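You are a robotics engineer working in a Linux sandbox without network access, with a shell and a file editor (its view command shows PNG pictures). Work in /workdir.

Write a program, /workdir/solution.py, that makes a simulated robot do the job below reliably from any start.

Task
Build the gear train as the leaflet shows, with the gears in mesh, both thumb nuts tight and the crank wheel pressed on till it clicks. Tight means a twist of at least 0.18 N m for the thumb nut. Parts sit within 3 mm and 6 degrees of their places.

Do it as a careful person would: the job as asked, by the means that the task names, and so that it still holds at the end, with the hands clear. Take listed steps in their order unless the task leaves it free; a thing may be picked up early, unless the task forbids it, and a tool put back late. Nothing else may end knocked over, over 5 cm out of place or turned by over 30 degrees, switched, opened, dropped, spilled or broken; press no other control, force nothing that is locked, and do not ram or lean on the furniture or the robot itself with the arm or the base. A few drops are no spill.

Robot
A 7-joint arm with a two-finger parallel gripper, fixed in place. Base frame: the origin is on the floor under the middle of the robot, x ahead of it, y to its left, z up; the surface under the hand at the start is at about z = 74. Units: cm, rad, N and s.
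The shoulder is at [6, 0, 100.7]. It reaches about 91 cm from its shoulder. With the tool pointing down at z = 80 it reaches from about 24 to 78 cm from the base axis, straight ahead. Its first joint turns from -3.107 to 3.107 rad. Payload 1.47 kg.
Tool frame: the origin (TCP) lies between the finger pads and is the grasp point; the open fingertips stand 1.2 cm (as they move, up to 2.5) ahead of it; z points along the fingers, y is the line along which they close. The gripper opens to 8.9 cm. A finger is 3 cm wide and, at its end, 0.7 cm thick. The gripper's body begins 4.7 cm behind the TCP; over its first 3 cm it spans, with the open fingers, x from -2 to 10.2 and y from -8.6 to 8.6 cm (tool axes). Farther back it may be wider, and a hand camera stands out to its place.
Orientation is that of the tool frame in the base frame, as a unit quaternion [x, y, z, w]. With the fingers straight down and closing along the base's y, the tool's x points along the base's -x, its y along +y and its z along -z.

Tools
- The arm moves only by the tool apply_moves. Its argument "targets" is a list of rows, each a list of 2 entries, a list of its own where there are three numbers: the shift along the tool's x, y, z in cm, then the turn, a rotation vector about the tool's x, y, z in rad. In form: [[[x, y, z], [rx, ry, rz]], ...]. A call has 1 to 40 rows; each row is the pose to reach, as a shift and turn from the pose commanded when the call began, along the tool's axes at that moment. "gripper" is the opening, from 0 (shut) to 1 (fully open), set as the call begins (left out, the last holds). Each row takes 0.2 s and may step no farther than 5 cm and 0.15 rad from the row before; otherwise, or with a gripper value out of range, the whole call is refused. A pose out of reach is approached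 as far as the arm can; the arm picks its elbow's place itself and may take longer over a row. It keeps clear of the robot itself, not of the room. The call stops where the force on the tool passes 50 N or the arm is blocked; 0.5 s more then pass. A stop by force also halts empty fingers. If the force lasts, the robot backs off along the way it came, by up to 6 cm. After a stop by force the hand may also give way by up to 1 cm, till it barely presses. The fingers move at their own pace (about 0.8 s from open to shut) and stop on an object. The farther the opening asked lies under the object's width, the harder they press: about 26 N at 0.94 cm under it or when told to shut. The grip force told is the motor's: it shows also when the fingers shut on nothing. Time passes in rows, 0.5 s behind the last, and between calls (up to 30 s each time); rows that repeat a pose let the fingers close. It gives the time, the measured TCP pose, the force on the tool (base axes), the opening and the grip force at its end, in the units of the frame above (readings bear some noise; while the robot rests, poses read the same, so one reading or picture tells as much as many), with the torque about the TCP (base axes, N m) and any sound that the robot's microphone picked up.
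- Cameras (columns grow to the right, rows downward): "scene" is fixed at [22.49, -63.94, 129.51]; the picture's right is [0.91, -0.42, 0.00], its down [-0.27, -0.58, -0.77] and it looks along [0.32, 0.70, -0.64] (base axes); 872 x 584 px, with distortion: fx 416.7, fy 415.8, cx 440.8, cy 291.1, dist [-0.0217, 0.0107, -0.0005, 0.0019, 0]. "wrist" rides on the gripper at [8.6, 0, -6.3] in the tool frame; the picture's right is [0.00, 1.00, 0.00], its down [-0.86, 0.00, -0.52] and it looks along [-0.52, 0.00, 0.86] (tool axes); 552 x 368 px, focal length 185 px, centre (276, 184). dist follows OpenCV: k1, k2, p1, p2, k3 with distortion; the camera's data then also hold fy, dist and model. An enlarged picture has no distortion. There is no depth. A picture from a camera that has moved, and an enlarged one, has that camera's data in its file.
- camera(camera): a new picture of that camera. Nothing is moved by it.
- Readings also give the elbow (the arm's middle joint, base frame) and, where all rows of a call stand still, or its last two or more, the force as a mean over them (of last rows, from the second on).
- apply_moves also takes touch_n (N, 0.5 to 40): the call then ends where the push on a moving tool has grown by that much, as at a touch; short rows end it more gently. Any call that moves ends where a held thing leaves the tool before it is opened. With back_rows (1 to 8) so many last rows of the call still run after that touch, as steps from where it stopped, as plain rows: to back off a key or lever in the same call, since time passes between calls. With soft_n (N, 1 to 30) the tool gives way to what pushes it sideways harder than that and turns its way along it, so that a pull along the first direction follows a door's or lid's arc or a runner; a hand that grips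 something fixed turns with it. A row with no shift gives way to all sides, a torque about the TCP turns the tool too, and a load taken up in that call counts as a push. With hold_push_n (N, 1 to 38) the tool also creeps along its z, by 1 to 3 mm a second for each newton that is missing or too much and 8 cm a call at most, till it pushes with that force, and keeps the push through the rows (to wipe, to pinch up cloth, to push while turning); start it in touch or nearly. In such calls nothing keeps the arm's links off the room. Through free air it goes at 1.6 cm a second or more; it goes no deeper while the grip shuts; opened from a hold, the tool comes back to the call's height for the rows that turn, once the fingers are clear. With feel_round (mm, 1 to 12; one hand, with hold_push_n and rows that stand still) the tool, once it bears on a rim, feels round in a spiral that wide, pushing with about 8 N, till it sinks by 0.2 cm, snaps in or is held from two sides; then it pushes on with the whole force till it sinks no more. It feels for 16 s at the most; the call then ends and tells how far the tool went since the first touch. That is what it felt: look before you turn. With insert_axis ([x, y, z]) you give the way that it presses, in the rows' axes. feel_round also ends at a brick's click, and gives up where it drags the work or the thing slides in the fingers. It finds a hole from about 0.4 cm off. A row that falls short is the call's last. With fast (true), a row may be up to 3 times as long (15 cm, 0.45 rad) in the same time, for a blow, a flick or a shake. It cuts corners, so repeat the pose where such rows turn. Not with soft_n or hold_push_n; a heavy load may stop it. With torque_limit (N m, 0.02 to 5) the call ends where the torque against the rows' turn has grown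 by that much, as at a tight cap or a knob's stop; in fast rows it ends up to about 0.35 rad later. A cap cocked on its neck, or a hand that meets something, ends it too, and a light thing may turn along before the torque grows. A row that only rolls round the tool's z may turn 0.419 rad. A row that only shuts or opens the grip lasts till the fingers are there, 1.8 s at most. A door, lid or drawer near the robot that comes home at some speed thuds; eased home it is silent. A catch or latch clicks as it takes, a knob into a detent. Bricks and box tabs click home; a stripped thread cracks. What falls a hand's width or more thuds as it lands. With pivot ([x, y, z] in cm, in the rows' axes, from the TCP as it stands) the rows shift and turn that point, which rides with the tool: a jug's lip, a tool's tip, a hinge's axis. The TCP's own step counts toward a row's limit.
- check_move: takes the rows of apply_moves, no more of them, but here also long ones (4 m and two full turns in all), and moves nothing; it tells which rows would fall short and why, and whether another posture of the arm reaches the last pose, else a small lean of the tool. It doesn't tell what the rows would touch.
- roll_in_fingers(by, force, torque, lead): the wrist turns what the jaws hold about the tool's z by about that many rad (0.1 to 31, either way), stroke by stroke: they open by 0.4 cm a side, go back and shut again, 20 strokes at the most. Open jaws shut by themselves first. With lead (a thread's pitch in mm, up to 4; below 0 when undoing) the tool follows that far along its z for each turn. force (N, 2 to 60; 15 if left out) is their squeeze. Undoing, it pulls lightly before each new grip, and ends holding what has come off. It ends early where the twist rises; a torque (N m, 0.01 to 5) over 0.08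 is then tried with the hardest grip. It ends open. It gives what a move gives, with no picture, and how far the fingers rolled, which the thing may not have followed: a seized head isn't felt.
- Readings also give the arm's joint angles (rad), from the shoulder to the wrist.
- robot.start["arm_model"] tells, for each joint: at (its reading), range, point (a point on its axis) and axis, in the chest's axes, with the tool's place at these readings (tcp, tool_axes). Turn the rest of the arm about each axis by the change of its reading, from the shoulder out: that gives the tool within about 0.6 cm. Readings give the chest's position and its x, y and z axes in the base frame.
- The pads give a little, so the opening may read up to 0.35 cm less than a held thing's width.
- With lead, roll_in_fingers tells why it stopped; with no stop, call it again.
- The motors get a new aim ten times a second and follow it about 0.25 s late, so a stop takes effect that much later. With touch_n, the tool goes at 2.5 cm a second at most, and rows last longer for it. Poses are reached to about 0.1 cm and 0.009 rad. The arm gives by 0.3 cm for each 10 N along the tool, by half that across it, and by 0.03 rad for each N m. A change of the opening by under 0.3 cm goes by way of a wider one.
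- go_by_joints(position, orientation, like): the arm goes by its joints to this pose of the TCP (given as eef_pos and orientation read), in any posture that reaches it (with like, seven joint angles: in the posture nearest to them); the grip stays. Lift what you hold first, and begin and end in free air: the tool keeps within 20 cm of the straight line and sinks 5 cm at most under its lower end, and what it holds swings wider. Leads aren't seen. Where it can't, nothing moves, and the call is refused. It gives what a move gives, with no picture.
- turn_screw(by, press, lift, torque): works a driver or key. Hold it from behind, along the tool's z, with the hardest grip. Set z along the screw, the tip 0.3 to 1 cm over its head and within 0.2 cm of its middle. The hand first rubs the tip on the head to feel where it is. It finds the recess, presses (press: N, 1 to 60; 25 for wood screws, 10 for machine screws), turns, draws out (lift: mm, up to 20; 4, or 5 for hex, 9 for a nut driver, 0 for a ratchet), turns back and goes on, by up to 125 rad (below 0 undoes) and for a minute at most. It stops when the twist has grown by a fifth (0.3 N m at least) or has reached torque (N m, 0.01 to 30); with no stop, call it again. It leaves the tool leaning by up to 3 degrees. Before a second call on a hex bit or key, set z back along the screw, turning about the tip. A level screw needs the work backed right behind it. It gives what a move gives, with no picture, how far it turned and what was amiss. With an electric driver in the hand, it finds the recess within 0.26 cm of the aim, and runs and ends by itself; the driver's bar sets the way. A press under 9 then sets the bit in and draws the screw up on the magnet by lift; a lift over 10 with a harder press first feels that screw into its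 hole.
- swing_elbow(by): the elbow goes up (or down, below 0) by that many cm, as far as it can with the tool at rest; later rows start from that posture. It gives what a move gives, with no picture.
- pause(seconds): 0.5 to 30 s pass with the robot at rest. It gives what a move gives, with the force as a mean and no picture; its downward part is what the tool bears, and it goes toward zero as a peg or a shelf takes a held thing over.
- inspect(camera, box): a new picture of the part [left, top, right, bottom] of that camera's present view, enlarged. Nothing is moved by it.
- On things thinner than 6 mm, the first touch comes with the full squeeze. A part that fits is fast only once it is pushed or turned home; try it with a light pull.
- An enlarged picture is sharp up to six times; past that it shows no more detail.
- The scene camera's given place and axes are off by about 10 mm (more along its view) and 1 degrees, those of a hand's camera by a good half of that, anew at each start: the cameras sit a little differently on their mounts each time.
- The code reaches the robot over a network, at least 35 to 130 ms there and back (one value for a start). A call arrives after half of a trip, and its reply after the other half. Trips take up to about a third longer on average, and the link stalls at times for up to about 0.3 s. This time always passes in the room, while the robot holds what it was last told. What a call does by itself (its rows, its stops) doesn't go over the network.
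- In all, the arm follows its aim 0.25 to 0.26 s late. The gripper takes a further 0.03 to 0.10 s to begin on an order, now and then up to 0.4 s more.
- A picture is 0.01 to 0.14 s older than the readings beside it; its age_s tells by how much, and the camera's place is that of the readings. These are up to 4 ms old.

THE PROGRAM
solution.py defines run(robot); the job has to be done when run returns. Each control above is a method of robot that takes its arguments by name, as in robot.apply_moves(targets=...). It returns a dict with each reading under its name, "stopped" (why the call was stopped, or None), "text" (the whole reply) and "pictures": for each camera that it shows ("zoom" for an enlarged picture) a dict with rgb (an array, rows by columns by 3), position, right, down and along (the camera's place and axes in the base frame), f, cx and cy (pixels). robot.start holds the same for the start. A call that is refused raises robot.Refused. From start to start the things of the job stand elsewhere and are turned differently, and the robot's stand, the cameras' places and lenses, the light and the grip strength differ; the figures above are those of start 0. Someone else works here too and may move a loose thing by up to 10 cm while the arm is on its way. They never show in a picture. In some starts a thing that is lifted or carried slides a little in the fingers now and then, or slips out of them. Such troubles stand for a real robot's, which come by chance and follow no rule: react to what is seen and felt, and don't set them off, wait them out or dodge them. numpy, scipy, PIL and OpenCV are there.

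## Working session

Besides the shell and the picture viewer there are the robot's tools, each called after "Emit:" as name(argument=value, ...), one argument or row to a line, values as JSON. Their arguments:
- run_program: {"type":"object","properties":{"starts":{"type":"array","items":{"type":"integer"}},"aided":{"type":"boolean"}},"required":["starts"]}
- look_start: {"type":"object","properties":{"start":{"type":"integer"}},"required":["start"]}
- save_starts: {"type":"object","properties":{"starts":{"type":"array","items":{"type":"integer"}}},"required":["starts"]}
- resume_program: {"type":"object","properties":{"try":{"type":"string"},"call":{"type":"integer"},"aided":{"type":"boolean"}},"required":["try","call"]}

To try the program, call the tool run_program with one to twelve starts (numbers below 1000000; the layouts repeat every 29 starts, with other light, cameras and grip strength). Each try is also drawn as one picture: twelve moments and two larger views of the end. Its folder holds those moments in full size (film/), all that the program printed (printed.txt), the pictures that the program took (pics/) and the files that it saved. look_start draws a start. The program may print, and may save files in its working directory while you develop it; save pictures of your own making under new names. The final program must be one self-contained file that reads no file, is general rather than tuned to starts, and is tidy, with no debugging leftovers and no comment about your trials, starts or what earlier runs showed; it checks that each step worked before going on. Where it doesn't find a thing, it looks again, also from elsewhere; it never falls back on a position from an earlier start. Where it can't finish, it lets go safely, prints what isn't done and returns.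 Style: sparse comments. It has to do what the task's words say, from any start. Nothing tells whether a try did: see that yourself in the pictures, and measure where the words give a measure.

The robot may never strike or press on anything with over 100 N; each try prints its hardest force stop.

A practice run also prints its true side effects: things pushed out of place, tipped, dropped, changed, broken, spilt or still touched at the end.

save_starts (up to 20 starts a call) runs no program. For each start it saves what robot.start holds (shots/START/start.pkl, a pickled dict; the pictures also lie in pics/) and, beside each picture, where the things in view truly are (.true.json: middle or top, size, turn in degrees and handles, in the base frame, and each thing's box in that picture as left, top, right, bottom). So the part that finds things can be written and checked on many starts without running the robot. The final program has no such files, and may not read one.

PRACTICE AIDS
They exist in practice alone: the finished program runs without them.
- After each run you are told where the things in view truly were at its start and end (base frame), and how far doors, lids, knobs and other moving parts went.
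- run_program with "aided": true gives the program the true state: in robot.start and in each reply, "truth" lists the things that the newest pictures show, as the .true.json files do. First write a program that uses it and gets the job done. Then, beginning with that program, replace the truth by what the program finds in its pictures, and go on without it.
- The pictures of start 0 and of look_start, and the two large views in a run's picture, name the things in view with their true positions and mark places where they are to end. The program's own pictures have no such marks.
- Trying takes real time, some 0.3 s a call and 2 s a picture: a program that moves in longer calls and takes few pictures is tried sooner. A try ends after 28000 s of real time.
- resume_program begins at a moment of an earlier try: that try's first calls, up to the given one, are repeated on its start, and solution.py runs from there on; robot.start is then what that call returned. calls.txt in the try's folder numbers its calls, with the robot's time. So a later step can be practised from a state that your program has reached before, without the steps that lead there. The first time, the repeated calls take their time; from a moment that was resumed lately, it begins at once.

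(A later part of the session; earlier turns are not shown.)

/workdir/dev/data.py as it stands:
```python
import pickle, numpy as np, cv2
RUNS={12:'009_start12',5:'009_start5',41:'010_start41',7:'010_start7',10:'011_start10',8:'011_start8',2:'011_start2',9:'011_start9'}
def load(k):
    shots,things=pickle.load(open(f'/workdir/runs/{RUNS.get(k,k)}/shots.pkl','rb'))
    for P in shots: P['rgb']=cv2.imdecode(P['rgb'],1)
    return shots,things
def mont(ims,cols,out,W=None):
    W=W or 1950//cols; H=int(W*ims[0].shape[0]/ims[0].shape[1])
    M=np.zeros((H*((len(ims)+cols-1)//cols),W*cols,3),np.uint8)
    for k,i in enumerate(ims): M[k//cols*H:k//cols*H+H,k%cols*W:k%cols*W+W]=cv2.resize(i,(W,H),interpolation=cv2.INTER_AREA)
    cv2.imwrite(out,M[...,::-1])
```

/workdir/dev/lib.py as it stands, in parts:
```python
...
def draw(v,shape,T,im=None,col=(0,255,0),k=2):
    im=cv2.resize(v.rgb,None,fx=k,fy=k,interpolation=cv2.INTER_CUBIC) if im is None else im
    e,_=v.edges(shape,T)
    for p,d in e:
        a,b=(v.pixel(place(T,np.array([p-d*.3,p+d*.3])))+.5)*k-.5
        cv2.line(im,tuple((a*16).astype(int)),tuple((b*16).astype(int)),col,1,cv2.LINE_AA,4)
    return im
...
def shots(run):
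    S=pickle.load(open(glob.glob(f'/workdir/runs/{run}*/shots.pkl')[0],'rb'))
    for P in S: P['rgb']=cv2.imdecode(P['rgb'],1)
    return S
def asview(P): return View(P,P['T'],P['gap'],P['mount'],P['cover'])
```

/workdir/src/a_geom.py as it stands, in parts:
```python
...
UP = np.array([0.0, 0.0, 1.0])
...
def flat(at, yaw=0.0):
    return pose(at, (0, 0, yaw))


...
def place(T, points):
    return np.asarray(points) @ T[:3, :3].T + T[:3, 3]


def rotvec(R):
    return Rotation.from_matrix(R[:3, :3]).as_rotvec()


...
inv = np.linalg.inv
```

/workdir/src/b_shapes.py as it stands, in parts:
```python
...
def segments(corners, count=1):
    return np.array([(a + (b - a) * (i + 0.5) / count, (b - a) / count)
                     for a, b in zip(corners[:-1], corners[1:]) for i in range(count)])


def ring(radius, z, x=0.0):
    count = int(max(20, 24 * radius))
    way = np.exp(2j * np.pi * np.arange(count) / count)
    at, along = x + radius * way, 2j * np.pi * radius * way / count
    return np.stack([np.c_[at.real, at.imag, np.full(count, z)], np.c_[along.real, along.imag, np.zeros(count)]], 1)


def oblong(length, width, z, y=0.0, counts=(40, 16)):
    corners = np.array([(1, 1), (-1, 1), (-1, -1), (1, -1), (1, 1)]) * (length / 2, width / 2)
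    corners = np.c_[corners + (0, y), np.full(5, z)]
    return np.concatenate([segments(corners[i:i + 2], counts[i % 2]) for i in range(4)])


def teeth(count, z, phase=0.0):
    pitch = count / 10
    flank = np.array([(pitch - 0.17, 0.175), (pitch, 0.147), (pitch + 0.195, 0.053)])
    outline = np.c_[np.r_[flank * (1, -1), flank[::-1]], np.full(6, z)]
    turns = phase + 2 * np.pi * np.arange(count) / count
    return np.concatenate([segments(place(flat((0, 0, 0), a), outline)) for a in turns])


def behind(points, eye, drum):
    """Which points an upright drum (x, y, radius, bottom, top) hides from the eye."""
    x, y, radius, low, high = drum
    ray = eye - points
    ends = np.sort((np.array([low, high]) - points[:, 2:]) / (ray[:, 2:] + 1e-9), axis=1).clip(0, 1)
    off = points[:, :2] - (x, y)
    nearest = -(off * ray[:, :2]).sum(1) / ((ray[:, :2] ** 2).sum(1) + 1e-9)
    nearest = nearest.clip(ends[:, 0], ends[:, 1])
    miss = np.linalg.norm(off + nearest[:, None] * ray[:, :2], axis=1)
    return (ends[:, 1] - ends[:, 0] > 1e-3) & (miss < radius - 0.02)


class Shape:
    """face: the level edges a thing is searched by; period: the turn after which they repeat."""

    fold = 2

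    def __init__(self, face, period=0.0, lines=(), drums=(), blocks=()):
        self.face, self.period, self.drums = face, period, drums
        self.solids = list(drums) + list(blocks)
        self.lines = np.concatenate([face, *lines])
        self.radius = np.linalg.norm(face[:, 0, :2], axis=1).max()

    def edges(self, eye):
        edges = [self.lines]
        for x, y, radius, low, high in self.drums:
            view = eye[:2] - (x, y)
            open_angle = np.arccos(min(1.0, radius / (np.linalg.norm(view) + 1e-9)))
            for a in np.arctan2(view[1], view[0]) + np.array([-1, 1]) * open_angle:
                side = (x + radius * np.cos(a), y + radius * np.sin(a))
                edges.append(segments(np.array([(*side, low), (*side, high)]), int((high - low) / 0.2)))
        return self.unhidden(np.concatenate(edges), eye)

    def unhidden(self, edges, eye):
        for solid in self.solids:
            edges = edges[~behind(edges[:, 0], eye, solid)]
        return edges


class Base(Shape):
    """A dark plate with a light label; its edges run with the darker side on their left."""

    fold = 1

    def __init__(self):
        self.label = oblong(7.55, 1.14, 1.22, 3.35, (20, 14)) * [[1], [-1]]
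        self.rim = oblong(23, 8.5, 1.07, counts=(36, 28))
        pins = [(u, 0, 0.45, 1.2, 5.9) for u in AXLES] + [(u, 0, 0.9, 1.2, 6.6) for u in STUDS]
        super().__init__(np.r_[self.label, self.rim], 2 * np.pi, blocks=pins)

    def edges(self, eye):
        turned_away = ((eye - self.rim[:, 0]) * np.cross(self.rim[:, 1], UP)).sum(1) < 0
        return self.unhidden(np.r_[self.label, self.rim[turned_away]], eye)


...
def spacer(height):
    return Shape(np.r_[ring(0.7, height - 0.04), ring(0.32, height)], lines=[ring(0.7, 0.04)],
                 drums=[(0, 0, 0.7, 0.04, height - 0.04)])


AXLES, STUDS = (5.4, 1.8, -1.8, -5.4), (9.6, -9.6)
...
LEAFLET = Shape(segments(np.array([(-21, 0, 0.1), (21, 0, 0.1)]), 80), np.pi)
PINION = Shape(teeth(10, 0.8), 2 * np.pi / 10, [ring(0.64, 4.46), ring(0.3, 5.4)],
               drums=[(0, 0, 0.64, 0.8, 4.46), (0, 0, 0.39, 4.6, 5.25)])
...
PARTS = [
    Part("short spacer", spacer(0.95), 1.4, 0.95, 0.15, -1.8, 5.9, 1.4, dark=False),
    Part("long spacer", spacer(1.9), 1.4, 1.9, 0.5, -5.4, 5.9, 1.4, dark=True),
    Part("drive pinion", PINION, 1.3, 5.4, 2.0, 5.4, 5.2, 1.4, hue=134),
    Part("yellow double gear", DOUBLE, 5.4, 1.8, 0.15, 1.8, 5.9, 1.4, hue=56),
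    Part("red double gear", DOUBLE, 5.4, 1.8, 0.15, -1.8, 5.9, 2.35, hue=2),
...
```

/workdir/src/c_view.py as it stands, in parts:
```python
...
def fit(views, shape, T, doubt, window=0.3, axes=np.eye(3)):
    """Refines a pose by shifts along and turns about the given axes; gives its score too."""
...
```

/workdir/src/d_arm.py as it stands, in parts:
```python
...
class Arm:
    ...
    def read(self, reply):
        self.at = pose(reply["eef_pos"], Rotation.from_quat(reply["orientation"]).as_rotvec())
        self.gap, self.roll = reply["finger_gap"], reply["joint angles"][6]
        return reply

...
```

```bash
cd /workdir; f(){ sed -n "$2p" runs/013_start$1/printed.txt | cut -c1-250; echo; }; f 6 88,118 | grep -v "^  move.*{} err"; f 6 202,217; grep -h "truth.*yellow\|truth.*gear tray" runs/013_start2/printed.txt; grep -h trays runs/013_start[24]/printed.txt
```

```text
base 0.899 [57.994 -7.008 74.   ] 1.573 moved [-0.011  0.022]
    truth 33 gear train base (58.000 -7.000 77.300) yaw -90.000 tilt 0 (74.000 80.600)
held drive pinion free 0.613 lift 0.237 pitch 0.122 [0.864 0.002 4.231] firm 0.340 [0.637 0.018 4.469] was [-0.092  0.     4.47 ] world [57.928 -2.321 82.22 ] 1.359
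SLID
    truth 34 drive pinion (58.000 -1.600 85.000) yaw -36.000 tilt 0 (82.300 87.700)
  move [58.02  -1.31  79.355] {'touch_n': 8} err [-0.03   0.07   4.015] [ 0.003 -0.     0.   ] F [-1.2, 0.6, 1.3] gap 1.25 t 160.3 stopped in row 9: the force on the tool changed by as much as was asked; the commanded pose now lies on the row's line,
lowered drive pinion foot 5.064 seat 1.400 entry 5.200
base 0.906 [58.001 -7.049 74.   ] 1.572 moved [ 0.006 -0.041]
    truth 35 gear train base (58.000 -7.000 77.300) yaw -90.000 tilt 0 (74.000 80.600)
held drive pinion free 0.656 lift -0.113 pitch -0.097 [ 0.073 -0.01   4.444] firm 0.373 [ 0.257 -0.008  4.307] was [0.864 0.002 4.231] world [58.002 -0.936 82.034] 1.289
SLID
    truth 36 drive pinion (58.000 -0.900 84.600) yaw -36.000 tilt 7 (81.700 87.500)
  move [57.99  -1.7   79.494] {'touch_n': 8} err [-0.01  -0.05   0.386] [-0.006 -0.003 -0.003] F [0.9, -0.6, 0.9] gap 1.25 t 175.2 stopped in row 33: the force on the tool changed by as much as was asked; the commanded pose now lies on the row's line
lowered drive pinion foot 1.436 seat 1.400 entry 5.200
seated drive pinion 0.769 [ 5.473 -0.002  1.4  ] 1.251 [-0.017  0.146]

loose bridge plate 0.866 [ 60.924 -35.359  74.4  ] 3.081 moved [-0.02   0.029]
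    truth 50 bridge plate (60.900 -35.400 74.800) yaw -3.000 tilt 0 (74.400 75.200)
grip bridge plate [ 60.924 -35.359  74.4  ] ([3.081 0.    0.    1.4  ] 0.990 0.000)
  move [ 60.924 -35.359  85.   ] {'gripper': np.float64(0.42696629213483145)} err [-0.034 -0.031  0.01 ] [-0. -0.  0.] F [0.3, 0.1, -0.2] gap 3.8 t 284.4 
  move [ 60.924 -35.359  79.057] {} err [-0.074  0.099  0.003] [0.002 0.002 0.   ] F [-0.2, 0.2, 0.9] gap 3.8 t 285.5 
  move [ 60.924 -35.359  79.057] {} err [0.056 0.009 0.063] [ 0.002 -0.     0.   ] F [-0.1, -0.6, 0.1] gap 3.8 t 286.5 
  move [ 60.924 -35.359  77.057] {'touch_n': 5} err [ 0.096 -0.091  0.573] [-0.006  0.     0.002] F [0.3, 0.0, -0.5] gap 3.8 t 288.6 stopped in row 8: the force on the tool changed by as much as was asked; the commanded pose now lies on the row's lin
SETBACK the fingers met something
  move [ 61.02 -35.45  81.63] {'gripper': 0.8} err [ 0.   -0.01  0.01] [-0.002 -0.002  0.   ] F [-0.3, 0.8, 0.3] gap 7.1 t 289.8 
  move [ 61.02 -35.46  89.  ] {'gripper': 0.8} err [-0.06  0.07  0.1 ] [-0.  0.  0.] F [0.7, 0.7, -0.6] gap 7.1 t 291.0 
===== bridge plate 1
grip bridge plate [ 60.924 -35.359  74.4  ] ([3.081 0.    0.    1.4  ] 0.990 0.024)
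  move [ 60.924 -35.359  85.   ] {'gripper': np.float64(0.42696629213483145)} err [0.066 0.009 0.04 ] [0.002 0.002 0.002] F [0.0, -0.3, -0.2] gap 3.8 t 293.0 
loose bridge plate 0.207 [ 61.691 -34.858  74.4  ] -0.031 moved [0.767 0.502]
    truth 51 bridge plate (61.600 -32.400 74.800) yaw -2.000 tilt 0 (74.400 75.200)
SETBACK it was not where it had been seen

    truth 36 yellow double gear (53.100 22.200 75.300) yaw -88.000 tilt 0 (74.400 76.200)
    truth 37 yellow double gear (60.800 20.100 75.300) yaw -90.000 tilt 0 (74.400 76.200)
    truth 56 yellow double gear (60.800 20.100 75.300) yaw -90.000 tilt 0 (74.400 76.200)
    truth 58 yellow double gear (58.000 -5.400 83.200) yaw -39.000 tilt 1 (82.300 84.200)
    truth 59 yellow double gear (58.000 -5.200 76.300) yaw -39.000 tilt 0 (75.400 77.200)
trays (([60.965 17.951] -0.000) ([ 54.621 -32.298] 0.022)) leaflet ([79.898 -8.12 ] 1.592)
trays (([60.785 18.933] 3.113) ([ 54.58 -32.32] 0.021)) leaflet ([79.83  -8.133] 1.591)
trays (([60.982 32.939] 0.001) ([ 61.694 -16.778] 3.028)) leaflet ([78.596 14.375] 1.599)
trays (([60.98  32.909] -0.001) ([ 61.616 -16.811] 3.026)) leaflet ([78.504 15.831] 1.596)
trays (([61.013 32.949] -0.000) ([ 61.694 -16.8  ] 3.028)) leaflet ([78.613 20.063] 1.588)
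```

```bash
cd /workdir/dev; cat > w3.py <<'E'
from lib import *
ims=[]
byname={p.name:p for p in PARTS}
for r in ('013_start6','013_start3'):
    S=shots(r)
    for n,tags in (('drive pinion',('held','loose')),('first thumb nut',('held',))):
      for tag in tags:
        P=[P for P in S if P['tag']==tag and P['name']==n][0]
        v=asview(P); T=P.get('was',P['pose'])
        ims+= [cv2.resize(v.rgb,None,fx=2,fy=2,interpolation=cv2.INTER_CUBIC)[:,184:920],draw(v,byname[n].shape,T)[:,184:920]]
ims=[(255*(i/255.)**.6).astype(np.uint8) for i in ims]
mont(ims,4,'../pics/a.png')
E
python w3.py
```

```text
(no output)
```

View /workdir/pics/a.png

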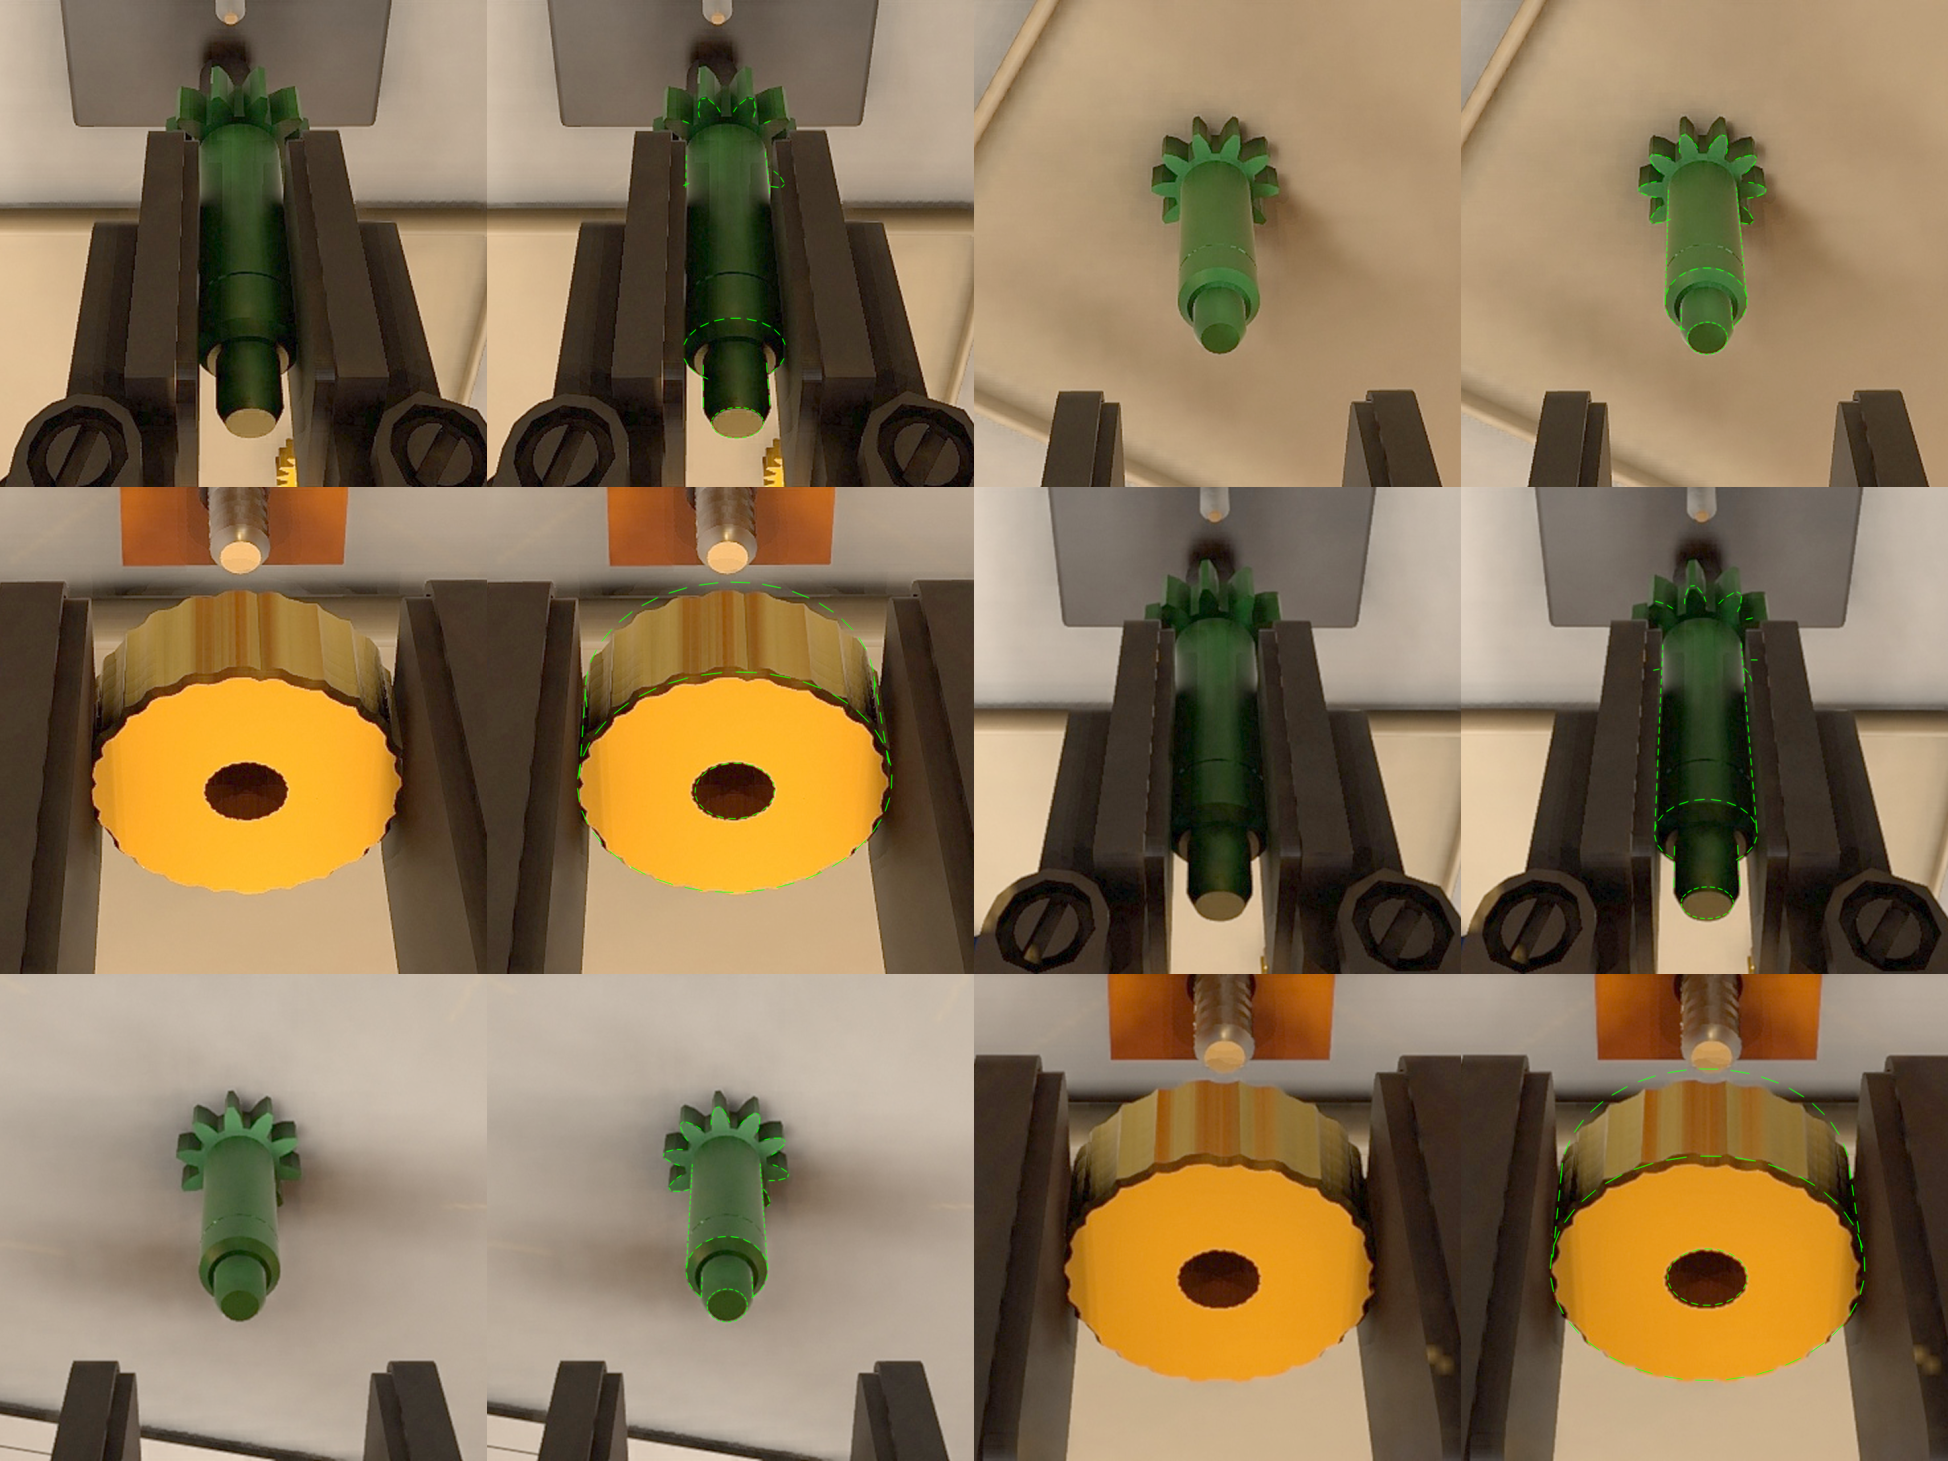

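```bash
cd /workdir; python - <<'E'
p='/workdir/src/b_shapes.py'; s=open(p).read()
a=s.index("def teeth("); b=s.index("def behind(")
s=s[:a]+'''def teeth(count):
    pitch = count / 10
    flank = np.array([(pitch - 0.17, 0.175), (pitch, 0.147), (pitch + 0.195, 0.053)])
    outline = np.c_[np.r_[flank * (1, -1), flank[::-1]], np.zeros(6)]
    return np.concatenate([segments(place(flat((0, 0, 0), a), outline)) for a in 2 * np.pi * np.arange(count) / count])


def raised(edges, z):
    return edges + [z * UP, 0 * UP]


'''+s[b:]
a=s.index("class Shape:"); b=s.index("class Base(")
s=s[:a]+'''class Shape:
    """face: the level edges a thing is searched by; period: the turn after which it looks the same."""

    fold = 2

    def __init__(self, face, period=0.0, lines=(), drums=(), prisms=(), blocks=()):
        self.face, self.period, self.drums, self.prisms = face, period, drums, prisms
        self.solids = [*drums, *blocks]
        self.lines = np.concatenate([face, *lines])
        rims = [raised(outline, z) for outline, *ends in prisms for z in ends]
        self.hull = np.concatenate([self.lines, *rims])[::2, 0]
        self.radius = np.linalg.norm(self.hull[:, :2], axis=1).max()

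    def edges(self, eye):
        edges = [self.lines]
        for x, y, radius, low, high in self.drums:
            view = eye[:2] - (x, y)
            open_angle = np.arccos(min(1.0, radius / (np.linalg.norm(view) + 1e-9)))
            for a in np.arctan2(view[1], view[0]) + np.array([-1, 1]) * open_angle:
                side = (x + radius * np.cos(a), y + radius * np.sin(a))
                edges.append(segments(np.array([(*side, low), (*side, high)]), int((high - low) / 0.2)))
        for outline, low, high in self.prisms:
            near = facing(outline, eye)
            edges += [raised(outline[near | (eye[2] < low)], low), raised(outline[near | (eye[2] > high)], high)]
        return self.unhidden(np.concatenate(edges), eye)

    def unhidden(self, edges, eye):
        for solid in self.solids:
            edges = edges[~behind(edges[:, 0], eye, solid)]
        return edges


'''+s[b:]
s=s.replace('''def behind(''','''def facing(outline, eye):
    return ((eye - outline[:, 0]) * np.cross(outline[:, 1], UP)).sum(1) > 0


def behind(''')
s=s.replace('''        turned_away = ((eye - self.rim[:, 0]) * np.cross(self.rim[:, 1], UP)).sum(1) < 0
        return self.unhidden(np.r_[self.label, self.rim[turned_away]], eye)''','''        return self.unhidden(np.r_[self.label, self.rim[~facing(self.rim, eye)]], eye)''')
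s=s.replace("lines=[ring(0.7, 0.04)],","lines=[ring(0.7, 0.04), ring(0.32, 0)],")
a=s.index("PINION = Shape(")
s=s[:a]+'''PINION = Shape(ring(0.3, 5.4), 2 * np.pi / 10, [ring(0.64, 4.46), ring(0.5, 4.6), ring(0.65, 0.81), ring(0.32, -0.01)],
               drums=[(0, 0, 0.64, 0.8, 4.46), (0, 0, 0.39, 4.6, 5.25)], prisms=[(teeth(10), 0, 0.8)],
               blocks=[(0, 0, 0.9, 0, 0.8)])
DOUBLE = Shape(ring(1.96, 0.82), 2 * np.pi / 5, [ring(0.315, 1.81), ring(0.315, -0.01)],
               prisms=[(teeth(25), 0, 0.8), (teeth(10), 0.8, 1.8)], blocks=[(0, 0, 2.35, 0, 0.8), (0, 0, 0.9, 0.8, 1.8)])
SINGLE = Shape(ring(1.96, 0.82), 2 * np.pi / 25, [ring(0.89, 1.17), ring(0.315, 1.21), ring(0.315, -0.01)],
               prisms=[(teeth(25), 0, 0.8)], blocks=[(0, 0, 2.35, 0, 0.8), (0, 0, 0.9, 0.8, 1.17)])
BRIDGE = Shape(np.concatenate([oblong(21.2, 2.4, 0.8), ring(0.7, 0.8, AXLES[0])]
                              + [ring(0.35, 0.8, u) for u in STUDS + AXLES[1:]]), 2 * np.pi,
               prisms=[(oblong(21.2, 2.4, 0, counts=(20, 8)), 0, 0.8)])
NUT = Shape(np.r_[ring(1.27, 1.37), ring(0.31, 1.4)], lines=[ring(1.27, 0.41), ring(0.8, 0), ring(0.31, 0)],
            drums=[(0, 0, 1.27, 0.41, 1.37), (0, 0, 0.8, 0, 0.41)])
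CRANK = Shape(np.r_[ring(2.19, 1.13), ring(1.7, 1.2)], lines=[ring(2.19, 0.13)], drums=[(0, 0, 2.19, 0.13, 1.13)])


@dataclass(eq=False)
class Part:
    name: str
    shape: Shape
    width: float        # between the fingers
    height: float
    waist: float        # height of what the pads hold, over its foot
    topple: float       # the lean from which it still falls back upright
    along: float        # its place on the base's row of pins
    entry: float        # height of its foot over the table as it meets the pin
    seat: float         # and when it is home
    hue: float = None   # degrees, for the coloured parts
    dark: bool = None   # for the spacers

    @property
    def reversible(self):
        return self.dark is not None or self.shape is BRIDGE


PARTS = [
    Part("short spacer", spacer(0.95), 1.4, 0.95, 0.5, 0.75, -1.8, 5.9, 1.4, dark=False),
    Part("long spacer", spacer(1.9), 1.4, 1.9, 0.95, 0.45, -5.4, 5.9, 1.4, dark=True),
    Part("drive pinion", PINION, 1.3, 5.4, 2.6, 0.25, 5.4, 5.2, 1.4, hue=134),
    Part("yellow double gear", DOUBLE, 5.4, 1.8, 0.4, 1.32, 1.8, 5.9, 1.4, hue=56),
    Part("red double gear", DOUBLE, 5.4, 1.8, 0.4, 1.32, -1.8, 5.9, 2.35, hue=2),
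    Part("blue output gear", SINGLE, 5.4, 1.2, 0.4, 1.35, -5.4, 5.9, 3.3, hue=-144),
    Part("bridge plate", BRIDGE, 2.4, 0.8, 0.4, 1.2, 0.0, 6.8, 4.6),
    Part("first thumb nut", NUT, 2.6, 1.4, 0.9, 0.6, 9.6, 6.6, 6.0),
    Part("second thumb nut", NUT, 2.6, 1.4, 0.9, 0.6, -9.6, 6.6, 6.0),
    Part("crank wheel", CRANK, 4.4, 3.0, 0.65, 1.1, 5.4, 6.8, 6.0),
]
'''
open(p,'w').write(s)
E
cd dev; cat > w4.py <<'E'
from lib import *
byname={p.name:p for p in PARTS}
R={}
for r in ['012']+['013_start%d'%k for k in range(1,7)]:
    S=shots(r)
    for P in S:
        if P['tag'] not in('held','loose','seated'): continue
        part=byname[P['name']]; v=asview(P); sh=part.shape
        if P['score']<.35: continue
        T=P['pose']
        if P['tag']=='held':
            T=P['was']
            if np.linalg.norm(P['pose'][:3,3]-T[:3,3])>.2 and sh is not PINION: continue
            if abs(T[2,2])<.997: continue
            T=T@flat((0,0,0),rotvec(inv(T)@P['pose'])[2])
        spin=.1 if sh.period else 0
        s,T=fit([v],sh,T,(.3,.3,0,0,0,spin),.15)
        ax=v.tool[:3,:3]*[1,-1,-1]
        s2,F=fit([v],sh,T,(.3,.3,.3,0,.1,spin),.15,ax)
        R.setdefault((P['tag'],part.name[-8:]),[]).append((P['score'],s,s2,F[2,3]-T[2,3],rotvec(F@inv(T))@ax[:,1],(T[:3,3]-P['pose'][:3,3])@ax[:,0]))
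for k in sorted(R): a=np.array(R[k]); print(k,len(a),'old/firm/free',a[:,:3].mean(0).round(2),'min',a[:,1].min().round(2),'lift,pitch,dx',a[:,3:].mean(0),'sd',a[:,3:].std(0))
E
python w4.py
```

```text
('held', 'ble gear') 11 old/firm/free [0.74 0.63 0.64] min 0.59 lift,pitch,dx [ 0.016 -0.002 -0.004] sd [0.026 0.004 0.01 ]
('held', 'e pinion') 8 old/firm/free [0.67 0.64 0.64] min 0.44 lift,pitch,dx [-0.024 -0.006 -0.027] sd [0.023 0.006 0.432]
('held', 'g spacer') 7 old/firm/free [0.88 0.88 0.88] min 0.85 lift,pitch,dx [-0.046 -0.029 -0.   ] sd [0.064 0.028 0.   ]
('held', 'ge plate') 5 old/firm/free [0.75 0.74 0.75] min 0.7 lift,pitch,dx [ 0.03  -0.001 -0.001] sd [0.026 0.002 0.003]
('held', 'humb nut') 15 old/firm/free [0.87 0.87 0.87] min 0.84 lift,pitch,dx [-0.038 -0.003  0.003] sd [0.044 0.016 0.007]
('held', 'nk wheel') 6 old/firm/free [0.85 0.84 0.85] min 0.77 lift,pitch,dx [ 0.025  0.007 -0.   ] sd [0.017 0.003 0.001]
('held', 'put gear') 6 old/firm/free [0.77 0.7  0.7 ] min 0.69 lift,pitch,dx [ 0.011 -0.001 -0.001] sd [0.023 0.001 0.001]
('held', 't spacer') 7 old/firm/free [0.82 0.83 0.82] min 0.79 lift,pitch,dx [0.005 0.004 0.   ] sd [0.037 0.004 0.   ]
('loose', 'ble gear') 14 old/firm/free [0.83 0.76 0.77] min 0.72 lift,pitch,dx [-0.032 -0.006 -0.003] sd [0.026 0.004 0.001]
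('loose', 'e pinion') 7 old/firm/free [0.76 0.74 0.75] min 0.66 lift,pitch,dx [-0.092 -0.002 -0.011] sd [0.053 0.003 0.003]
('loose', 'g spacer') 7 old/firm/free [0.94 0.94 0.95] min 0.92 lift,pitch,dx [-0.084 -0.     0.   ] sd [0.033 0.001 0.   ]
('loose', 'ge plate') 8 old/firm/free [0.75 0.75 0.76] min 0.42 lift,pitch,dx [ 0.029 -0.004  0.001] sd [0.02  0.003 0.002]
('loose', 'humb nut') 13 old/firm/free [0.86 0.84 0.84] min 0.74 lift,pitch,dx [ 0.029 -0.001  0.006] sd [0.105 0.021 0.005]
('loose', 'nk wheel') 6 old/firm/free [0.9 0.9 0.9] min 0.87 lift,pitch,dx [ 0.034 -0.001 -0.   ] sd [0.019 0.002 0.   ]
('loose', 'put gear') 6 old/firm/free [0.83 0.78 0.78] min 0.77 lift,pitch,dx [-0.014  0.001 -0.003] sd [0.026 0.002 0.001]
('loose', 't spacer') 7 old/firm/free [0.95 0.95 0.95] min 0.94 lift,pitch,dx [0.002 0.001 0.   ] sd [0.024 0.002 0.   ]
('seated', 'ble gear') 12 old/firm/free [0.71 0.63 0.64] min 0.58 lift,pitch,dx [ 0.049  0.004 -0.001] sd [0.037 0.003 0.001]
('seated', 'e pinion') 7 old/firm/free [0.79 0.74 0.73] min 0.71 lift,pitch,dx [ 0.083  0.002 -0.004] sd [0.038 0.001 0.002]
('seated', 'g spacer') 7 old/firm/free [0.67 0.67 0.67] min 0.59 lift,pitch,dx [-0.032  0.006 -0.   ] sd [0.042 0.006 0.001]
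('seated', 'ge plate') 6 old/firm/free [0.61 0.6  0.62] min 0.54 lift,pitch,dx [ 0.061 -0.004  0.003] sd [0.031 0.003 0.001]
('seated', 'humb nut') 12 old/firm/free [0.91 0.92 0.91] min 0.9 lift,pitch,dx [ 0.008 -0.005  0.001] sd [0.072 0.021 0.006]
('seated', 'nk wheel') 6 old/firm/free [0.89 0.89 0.89] min 0.87 lift,pitch,dx [ 0.063 -0.002 -0.   ] sd [0.018 0.001 0.   ]
('seated', 'put gear') 6 old/firm/free [0.77 0.7  0.7 ] min 0.66 lift,pitch,dx [ 0.048  0.005 -0.002] sd [0.025 0.002 0.001]
('seated', 't spacer') 7 old/firm/free [0.69 0.68 0.68] min 0.55 lift,pitch,dx [0.039 0.006 0.   ] sd [0.028 0.002 0.   ]
```

```bash
cd /workdir && ls -la . src dev && cat build.sh && cat src/a_geom.py src/b_shapes.py
```

```text
.:
total 92
drwxr-xr-x  9 agent agent  4096 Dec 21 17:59 .
drwxr-xr-x 22 root  root   4096 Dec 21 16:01 ..
drwxr-xr-x  2 agent agent  4096 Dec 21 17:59 __pycache__
-rwxr-xr-x  1 agent agent   197 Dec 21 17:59 build.sh
drwxr-xr-x  2 agent agent  4096 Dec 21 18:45 dev
drwxr-xr-x  2 agent agent  4096 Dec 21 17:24 pics
drwxr-xr-x 24 agent agent  4096 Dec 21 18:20 runs
drwxr-xr-x 17 agent agent  4096 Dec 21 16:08 shots
-rw-r--r--  1 agent agent 49979 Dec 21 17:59 solution.py
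drwxr-xr-x  2 agent agent  4096 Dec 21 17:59 src
drwxr-xr-x  3 agent agent  4096 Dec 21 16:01 start0

dev:
total 144
drwxr-xr-x 2 agent agent 4096 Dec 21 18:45 .
drwxr-xr-x 9 agent agent 4096 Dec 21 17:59 ..
-rw-r--r-- 1 agent agent 3020 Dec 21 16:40 aid1.py
-rw-r--r-- 1 agent agent 3279 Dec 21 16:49 aid2.py
-rw-r--r-- 1 agent agent 1963 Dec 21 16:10 arm0.py
-rw-r--r-- 1 agent agent 3059 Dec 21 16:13 arm1.py
-rw-r--r-- 1 agent agent 4058 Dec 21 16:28 arm2.py
-rw-r--r-- 1 agent agent 5030 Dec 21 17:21 collect.py
-rw-r--r-- 1 agent agent  657 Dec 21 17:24 data.py
-rw-r--r-- 1 agent agent 1537 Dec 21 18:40 debug.py
-rw-r--r-- 1 agent agent  176 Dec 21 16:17 fix004.npy
-rw-r--r-- 1 agent agent  176 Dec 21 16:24 fix004b.npy
-rw-r--r-- 1 agent agent  176 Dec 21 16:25 fix004c.npy
-rw-r--r-- 1 agent agent 1415 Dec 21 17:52 lib.py
-rw-r--r-- 1 agent agent  458 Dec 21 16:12 mont.py
-rw-r--r-- 1 agent agent 2689 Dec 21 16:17 t1.py
-rw-r--r-- 1 agent agent  830 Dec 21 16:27 t2.py
-rw-r--r-- 1 agent agent 2287 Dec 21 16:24 t3.py
-rw-r--r-- 1 agent agent 1627 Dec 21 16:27 t4.py
-rw-r--r-- 1 agent agent 2634 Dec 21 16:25 t5.py
-rw-r--r-- 1 agent agent  649 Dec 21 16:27 t6.py
-rw-r--r-- 1 agent agent  756 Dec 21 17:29 u1.py
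-rw-r--r-- 1 agent agent  403 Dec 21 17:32 u2.py
-rw-r--r-- 1 agent agent 1311 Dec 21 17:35 u3.py
-rw-r--r-- 1 agent agent 1593 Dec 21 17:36 u4.py
-rw-r--r-- 1 agent agent 1089 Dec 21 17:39 u5.py
-rw-r--r-- 1 agent agent 2708 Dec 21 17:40 u6.py
-rw-r--r-- 1 agent agent  636 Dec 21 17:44 u7.py
-rw-r--r-- 1 agent agent  264 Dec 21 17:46 u8.py
-rw-r--r-- 1 agent agent  868 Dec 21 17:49 u9.py
-rw-r--r-- 1 agent agent 1126 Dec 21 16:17 v0.py
-rw-r--r-- 1 agent agent  606 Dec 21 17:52 w1.py
-rw-r--r-- 1 agent agent 1092 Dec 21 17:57 w2.py
-rw-r--r-- 1 agent agent  537 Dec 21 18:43 w3.py
-rw-r--r-- 1 agent agent 1061 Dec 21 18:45 w4.py

src:
total 68
drwxr-xr-x 2 agent agent  4096 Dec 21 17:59 .
drwxr-xr-x 9 agent agent  4096 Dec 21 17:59 ..
-rw-r--r-- 1 agent agent  1616 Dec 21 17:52 a_geom.py
-rw-r--r-- 1 agent agent  7587 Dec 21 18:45 b_shapes.py
-rw-r--r-- 1 agent agent 11249 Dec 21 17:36 c_view.py
-rw-r--r-- 1 agent agent  5404 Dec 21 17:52 d_arm.py
-rw-r--r-- 1 agent agent 10344 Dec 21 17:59 e_bench.py
-rw-r--r-- 1 agent agent 13406 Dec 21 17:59 f_job.py
#!/bin/bash
cd /workdir
if [ "$1" = final ]; then cat src/*.py | grep -v '#D$' > solution.py; else cat src/*.py dev/debug.py $1 > solution.py; fi
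python -m py_compile solution.py && wc solution.py
"""Builds the gear train: finds the parts with the wrist camera and sets them in the leaflet's order."""
from dataclasses import dataclass

import cv2
import numpy as np
from scipy.ndimage import map_coordinates, maximum_filter
from scipy.spatial.transform import Rotation

UP = np.array([0.0, 0.0, 1.0])
OPEN = 8.9
TABLE = 74.0
SAFE = TABLE + 15
AREA = ((30, -58), (90, 58))
SHOULDER = np.array([6.0, 0.0, 100.7])


def pose(at=(0, 0, 0), turn=(0, 0, 0)):
    T = np.eye(4)
    T[:3, :3] = Rotation.from_rotvec(turn).as_matrix()
    T[:3, 3] = at
    return T


def flat(at, yaw=0.0):
    return pose(at, (0, 0, yaw))


def hand(at, heading, tilt=0.0):
    """Fingers down, camera toward heading; tilt swings the fingers to the camera's side."""
    return flat(at, heading) @ pose(turn=(np.pi, 0, 0)) @ pose(turn=(0, tilt, 0))


def shifted(T, by):
    return pose(by) @ T


def place(T, points):
    return np.asarray(points) @ T[:3, :3].T + T[:3, 3]


def rotvec(R):
    return Rotation.from_matrix(R[:3, :3]).as_rotvec()


def yaw_of(T):
    return np.arctan2(T[1, 0], T[0, 0])


def wrap(angle, period=2 * np.pi):
    return (angle + period / 2) % period - period / 2


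def unit(v):
    return v / (np.linalg.norm(v, axis=-1, keepdims=True) + 1e-9)


def grid(*axes):
    return np.stack(np.meshgrid(*axes, indexing="ij"), -1).reshape(-1, len(axes))


def span(reach, step):
    n = int(round(reach / step))
    return np.arange(-n, n + 1) * step


def fingertip(gap):
    """How far the fingertips stand ahead of the TCP."""
    return np.sqrt(5.5 ** 2 - (gap / 2 - 0.894) ** 2) - 2.984


inv = np.linalg.inv


# Shapes. An edge is a short segment, given as its middle and its direction times its length.

def segments(corners, count=1):
    return np.array([(a + (b - a) * (i + 0.5) / count, (b - a) / count)
                     for a, b in zip(corners[:-1], corners[1:]) for i in range(count)])


def ring(radius, z, x=0.0):
    count = int(max(20, 24 * radius))
    way = np.exp(2j * np.pi * np.arange(count) / count)
    at, along = x + radius * way, 2j * np.pi * radius * way / count
    return np.stack([np.c_[at.real, at.imag, np.full(count, z)], np.c_[along.real, along.imag, np.zeros(count)]], 1)


def oblong(length, width, z, y=0.0, counts=(40, 16)):
    corners = np.array([(1, 1), (-1, 1), (-1, -1), (1, -1), (1, 1)]) * (length / 2, width / 2)
    corners = np.c_[corners + (0, y), np.full(5, z)]
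    return np.concatenate([segments(corners[i:i + 2], counts[i % 2]) for i in range(4)])


def teeth(count):
    pitch = count / 10
    flank = np.array([(pitch - 0.17, 0.175), (pitch, 0.147), (pitch + 0.195, 0.053)])
    outline = np.c_[np.r_[flank * (1, -1), flank[::-1]], np.zeros(6)]
    return np.concatenate([segments(place(flat((0, 0, 0), a), outline)) for a in 2 * np.pi * np.arange(count) / count])


def raised(edges, z):
    return edges + [z * UP, 0 * UP]


def facing(outline, eye):
    return ((eye - outline[:, 0]) * np.cross(outline[:, 1], UP)).sum(1) > 0


def behind(points, eye, drum):
    """Which points an upright drum (x, y, radius, bottom, top) hides from the eye."""
    x, y, radius, low, high = drum
    ray = eye - points
    ends = np.sort((np.array([low, high]) - points[:, 2:]) / (ray[:, 2:] + 1e-9), axis=1).clip(0, 1)
    off = points[:, :2] - (x, y)
    nearest = -(off * ray[:, :2]).sum(1) / ((ray[:, :2] ** 2).sum(1) + 1e-9)
    nearest = nearest.clip(ends[:, 0], ends[:, 1])
    miss = np.linalg.norm(off + nearest[:, None] * ray[:, :2], axis=1)
    return (ends[:, 1] - ends[:, 0] > 1e-3) & (miss < radius - 0.02)


class Shape:
    """face: the level edges a thing is searched by; period: the turn after which it looks the same."""

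    fold = 2

    def __init__(self, face, period=0.0, lines=(), drums=(), prisms=(), blocks=()):
        self.face, self.period, self.drums, self.prisms = face, period, drums, prisms
        self.solids = [*drums, *blocks]
        self.lines = np.concatenate([face, *lines])
        rims = [raised(outline, z) for outline, *ends in prisms for z in ends]
        self.hull = np.concatenate([self.lines, *rims])[::2, 0]
        self.radius = np.linalg.norm(self.hull[:, :2], axis=1).max()

    def edges(self, eye):
        edges = [self.lines]
        for x, y, radius, low, high in self.drums:
            view = eye[:2] - (x, y)
            open_angle = np.arccos(min(1.0, radius / (np.linalg.norm(view) + 1e-9)))
            for a in np.arctan2(view[1], view[0]) + np.array([-1, 1]) * open_angle:
                side = (x + radius * np.cos(a), y + radius * np.sin(a))
                edges.append(segments(np.array([(*side, low), (*side, high)]), int((high - low) / 0.2)))
        for outline, low, high in self.prisms:
            near = facing(outline, eye)
            edges += [raised(outline[near | (eye[2] < low)], low), raised(outline[near | (eye[2] > high)], high)]
        return self.unhidden(np.concatenate(edges), eye)

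    def unhidden(self, edges, eye):
        for solid in self.solids:
            edges = edges[~behind(edges[:, 0], eye, solid)]
        return edges


class Base(Shape):
    """A dark plate with a light label; its edges run with the darker side on their left."""

    fold = 1

    def __init__(self):
        self.label = oblong(7.55, 1.14, 1.22, 3.35, (20, 14)) * [[1], [-1]]
        self.rim = oblong(23, 8.5, 1.07, counts=(36, 28))
        pins = [(u, 0, 0.45, 1.2, 5.9) for u in AXLES] + [(u, 0, 0.9, 1.2, 6.6) for u in STUDS]
        super().__init__(np.r_[self.label, self.rim], 2 * np.pi, blocks=pins)

    def edges(self, eye):
        return self.unhidden(np.r_[self.label, self.rim[~facing(self.rim, eye)]], eye)


class Tray(Shape):
    """The top of a tray's rim: a light line between darker sides."""

    fold = 1

    def __init__(self, length, width):
        self.half = np.array([length, width]) / 2
        outer, inner = (oblong(length - d, width - d, TRAY_RIM, counts=(40, 40)) for d in (0, 0.55))
        self.outline = Shape(inner, np.pi)
        super().__init__(np.r_[outer * [[1], [-1]], inner], np.pi)


def spacer(height):
    return Shape(np.r_[ring(0.7, height - 0.04), ring(0.32, height)], lines=[ring(0.7, 0.04), ring(0.32, 0)],
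                 drums=[(0, 0, 0.7, 0.04, height - 0.04)])


AXLES, STUDS = (5.4, 1.8, -1.8, -5.4), (9.6, -9.6)
BASE_HALF, BASE_TOP, PIN_TOPS = (11.5, 4.25), 1.2, 6.8
TRAY_FLOOR, TRAY_RIM = 0.4, 1.2
BASE = Base()
TRAYS = Tray(24, 19), Tray(26, 19)
LEAFLET = Shape(segments(np.array([(-21, 0, 0.1), (21, 0, 0.1)]), 80), np.pi)
PINION = Shape(ring(0.3, 5.4), 2 * np.pi / 10, [ring(0.64, 4.46), ring(0.5, 4.6), ring(0.65, 0.81), ring(0.32, -0.01)],
               drums=[(0, 0, 0.64, 0.8, 4.46), (0, 0, 0.39, 4.6, 5.25)], prisms=[(teeth(10), 0, 0.8)],
               blocks=[(0, 0, 0.9, 0, 0.8)])
DOUBLE = Shape(ring(1.96, 0.82), 2 * np.pi / 5, [ring(0.315, 1.81), ring(0.315, -0.01)],
               prisms=[(teeth(25), 0, 0.8), (teeth(10), 0.8, 1.8)], blocks=[(0, 0, 2.35, 0, 0.8), (0, 0, 0.9, 0.8, 1.8)])
SINGLE = Shape(ring(1.96, 0.82), 2 * np.pi / 25, [ring(0.89, 1.17), ring(0.315, 1.21), ring(0.315, -0.01)],
               prisms=[(teeth(25), 0, 0.8)], blocks=[(0, 0, 2.35, 0, 0.8), (0, 0, 0.9, 0.8, 1.17)])
BRIDGE = Shape(np.concatenate([oblong(21.2, 2.4, 0.8), ring(0.7, 0.8, AXLES[0])]
                              + [ring(0.35, 0.8, u) for u in STUDS + AXLES[1:]]), 2 * np.pi,
               prisms=[(oblong(21.2, 2.4, 0, counts=(20, 8)), 0, 0.8)])
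NUT = Shape(np.r_[ring(1.27, 1.37), ring(0.31, 1.4)], lines=[ring(1.27, 0.41), ring(0.8, 0), ring(0.31, 0)],
            drums=[(0, 0, 1.27, 0.41, 1.37), (0, 0, 0.8, 0, 0.41)])
CRANK = Shape(np.r_[ring(2.19, 1.13), ring(1.7, 1.2)], lines=[ring(2.19, 0.13)], drums=[(0, 0, 2.19, 0.13, 1.13)])


@dataclass(eq=False)
class Part:
    name: str
    shape: Shape
    width: float        # between the fingers
    height: float
    waist: float        # height of what the pads hold, over its foot
    topple: float       # the lean from which it still falls back upright
    along: float        # its place on the base's row of pins
    entry: float        # height of its foot over the table as it meets the pin
    seat: float         # and when it is home
    hue: float = None   # degrees, for the coloured parts
    dark: bool = None   # for the spacers

    @property
    def reversible(self):
        return self.dark is not None or self.shape is BRIDGE


PARTS = [
    Part("short spacer", spacer(0.95), 1.4, 0.95, 0.5, 0.75, -1.8, 5.9, 1.4, dark=False),
    Part("long spacer", spacer(1.9), 1.4, 1.9, 0.95, 0.45, -5.4, 5.9, 1.4, dark=True),
    Part("drive pinion", PINION, 1.3, 5.4, 2.6, 0.25, 5.4, 5.2, 1.4, hue=134),
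    Part("yellow double gear", DOUBLE, 5.4, 1.8, 0.4, 1.32, 1.8, 5.9, 1.4, hue=56),
    Part("red double gear", DOUBLE, 5.4, 1.8, 0.4, 1.32, -1.8, 5.9, 2.35, hue=2),
    Part("blue output gear", SINGLE, 5.4, 1.2, 0.4, 1.35, -5.4, 5.9, 3.3, hue=-144),
    Part("bridge plate", BRIDGE, 2.4, 0.8, 0.4, 1.2, 0.0, 6.8, 4.6),
    Part("first thumb nut", NUT, 2.6, 1.4, 0.9, 0.6, 9.6, 6.6, 6.0),
    Part("second thumb nut", NUT, 2.6, 1.4, 0.9, 0.6, -9.6, 6.6, 6.0),
    Part("crank wheel", CRANK, 4.4, 3.0, 0.65, 1.1, 5.4, 6.8, 6.0),
]
```

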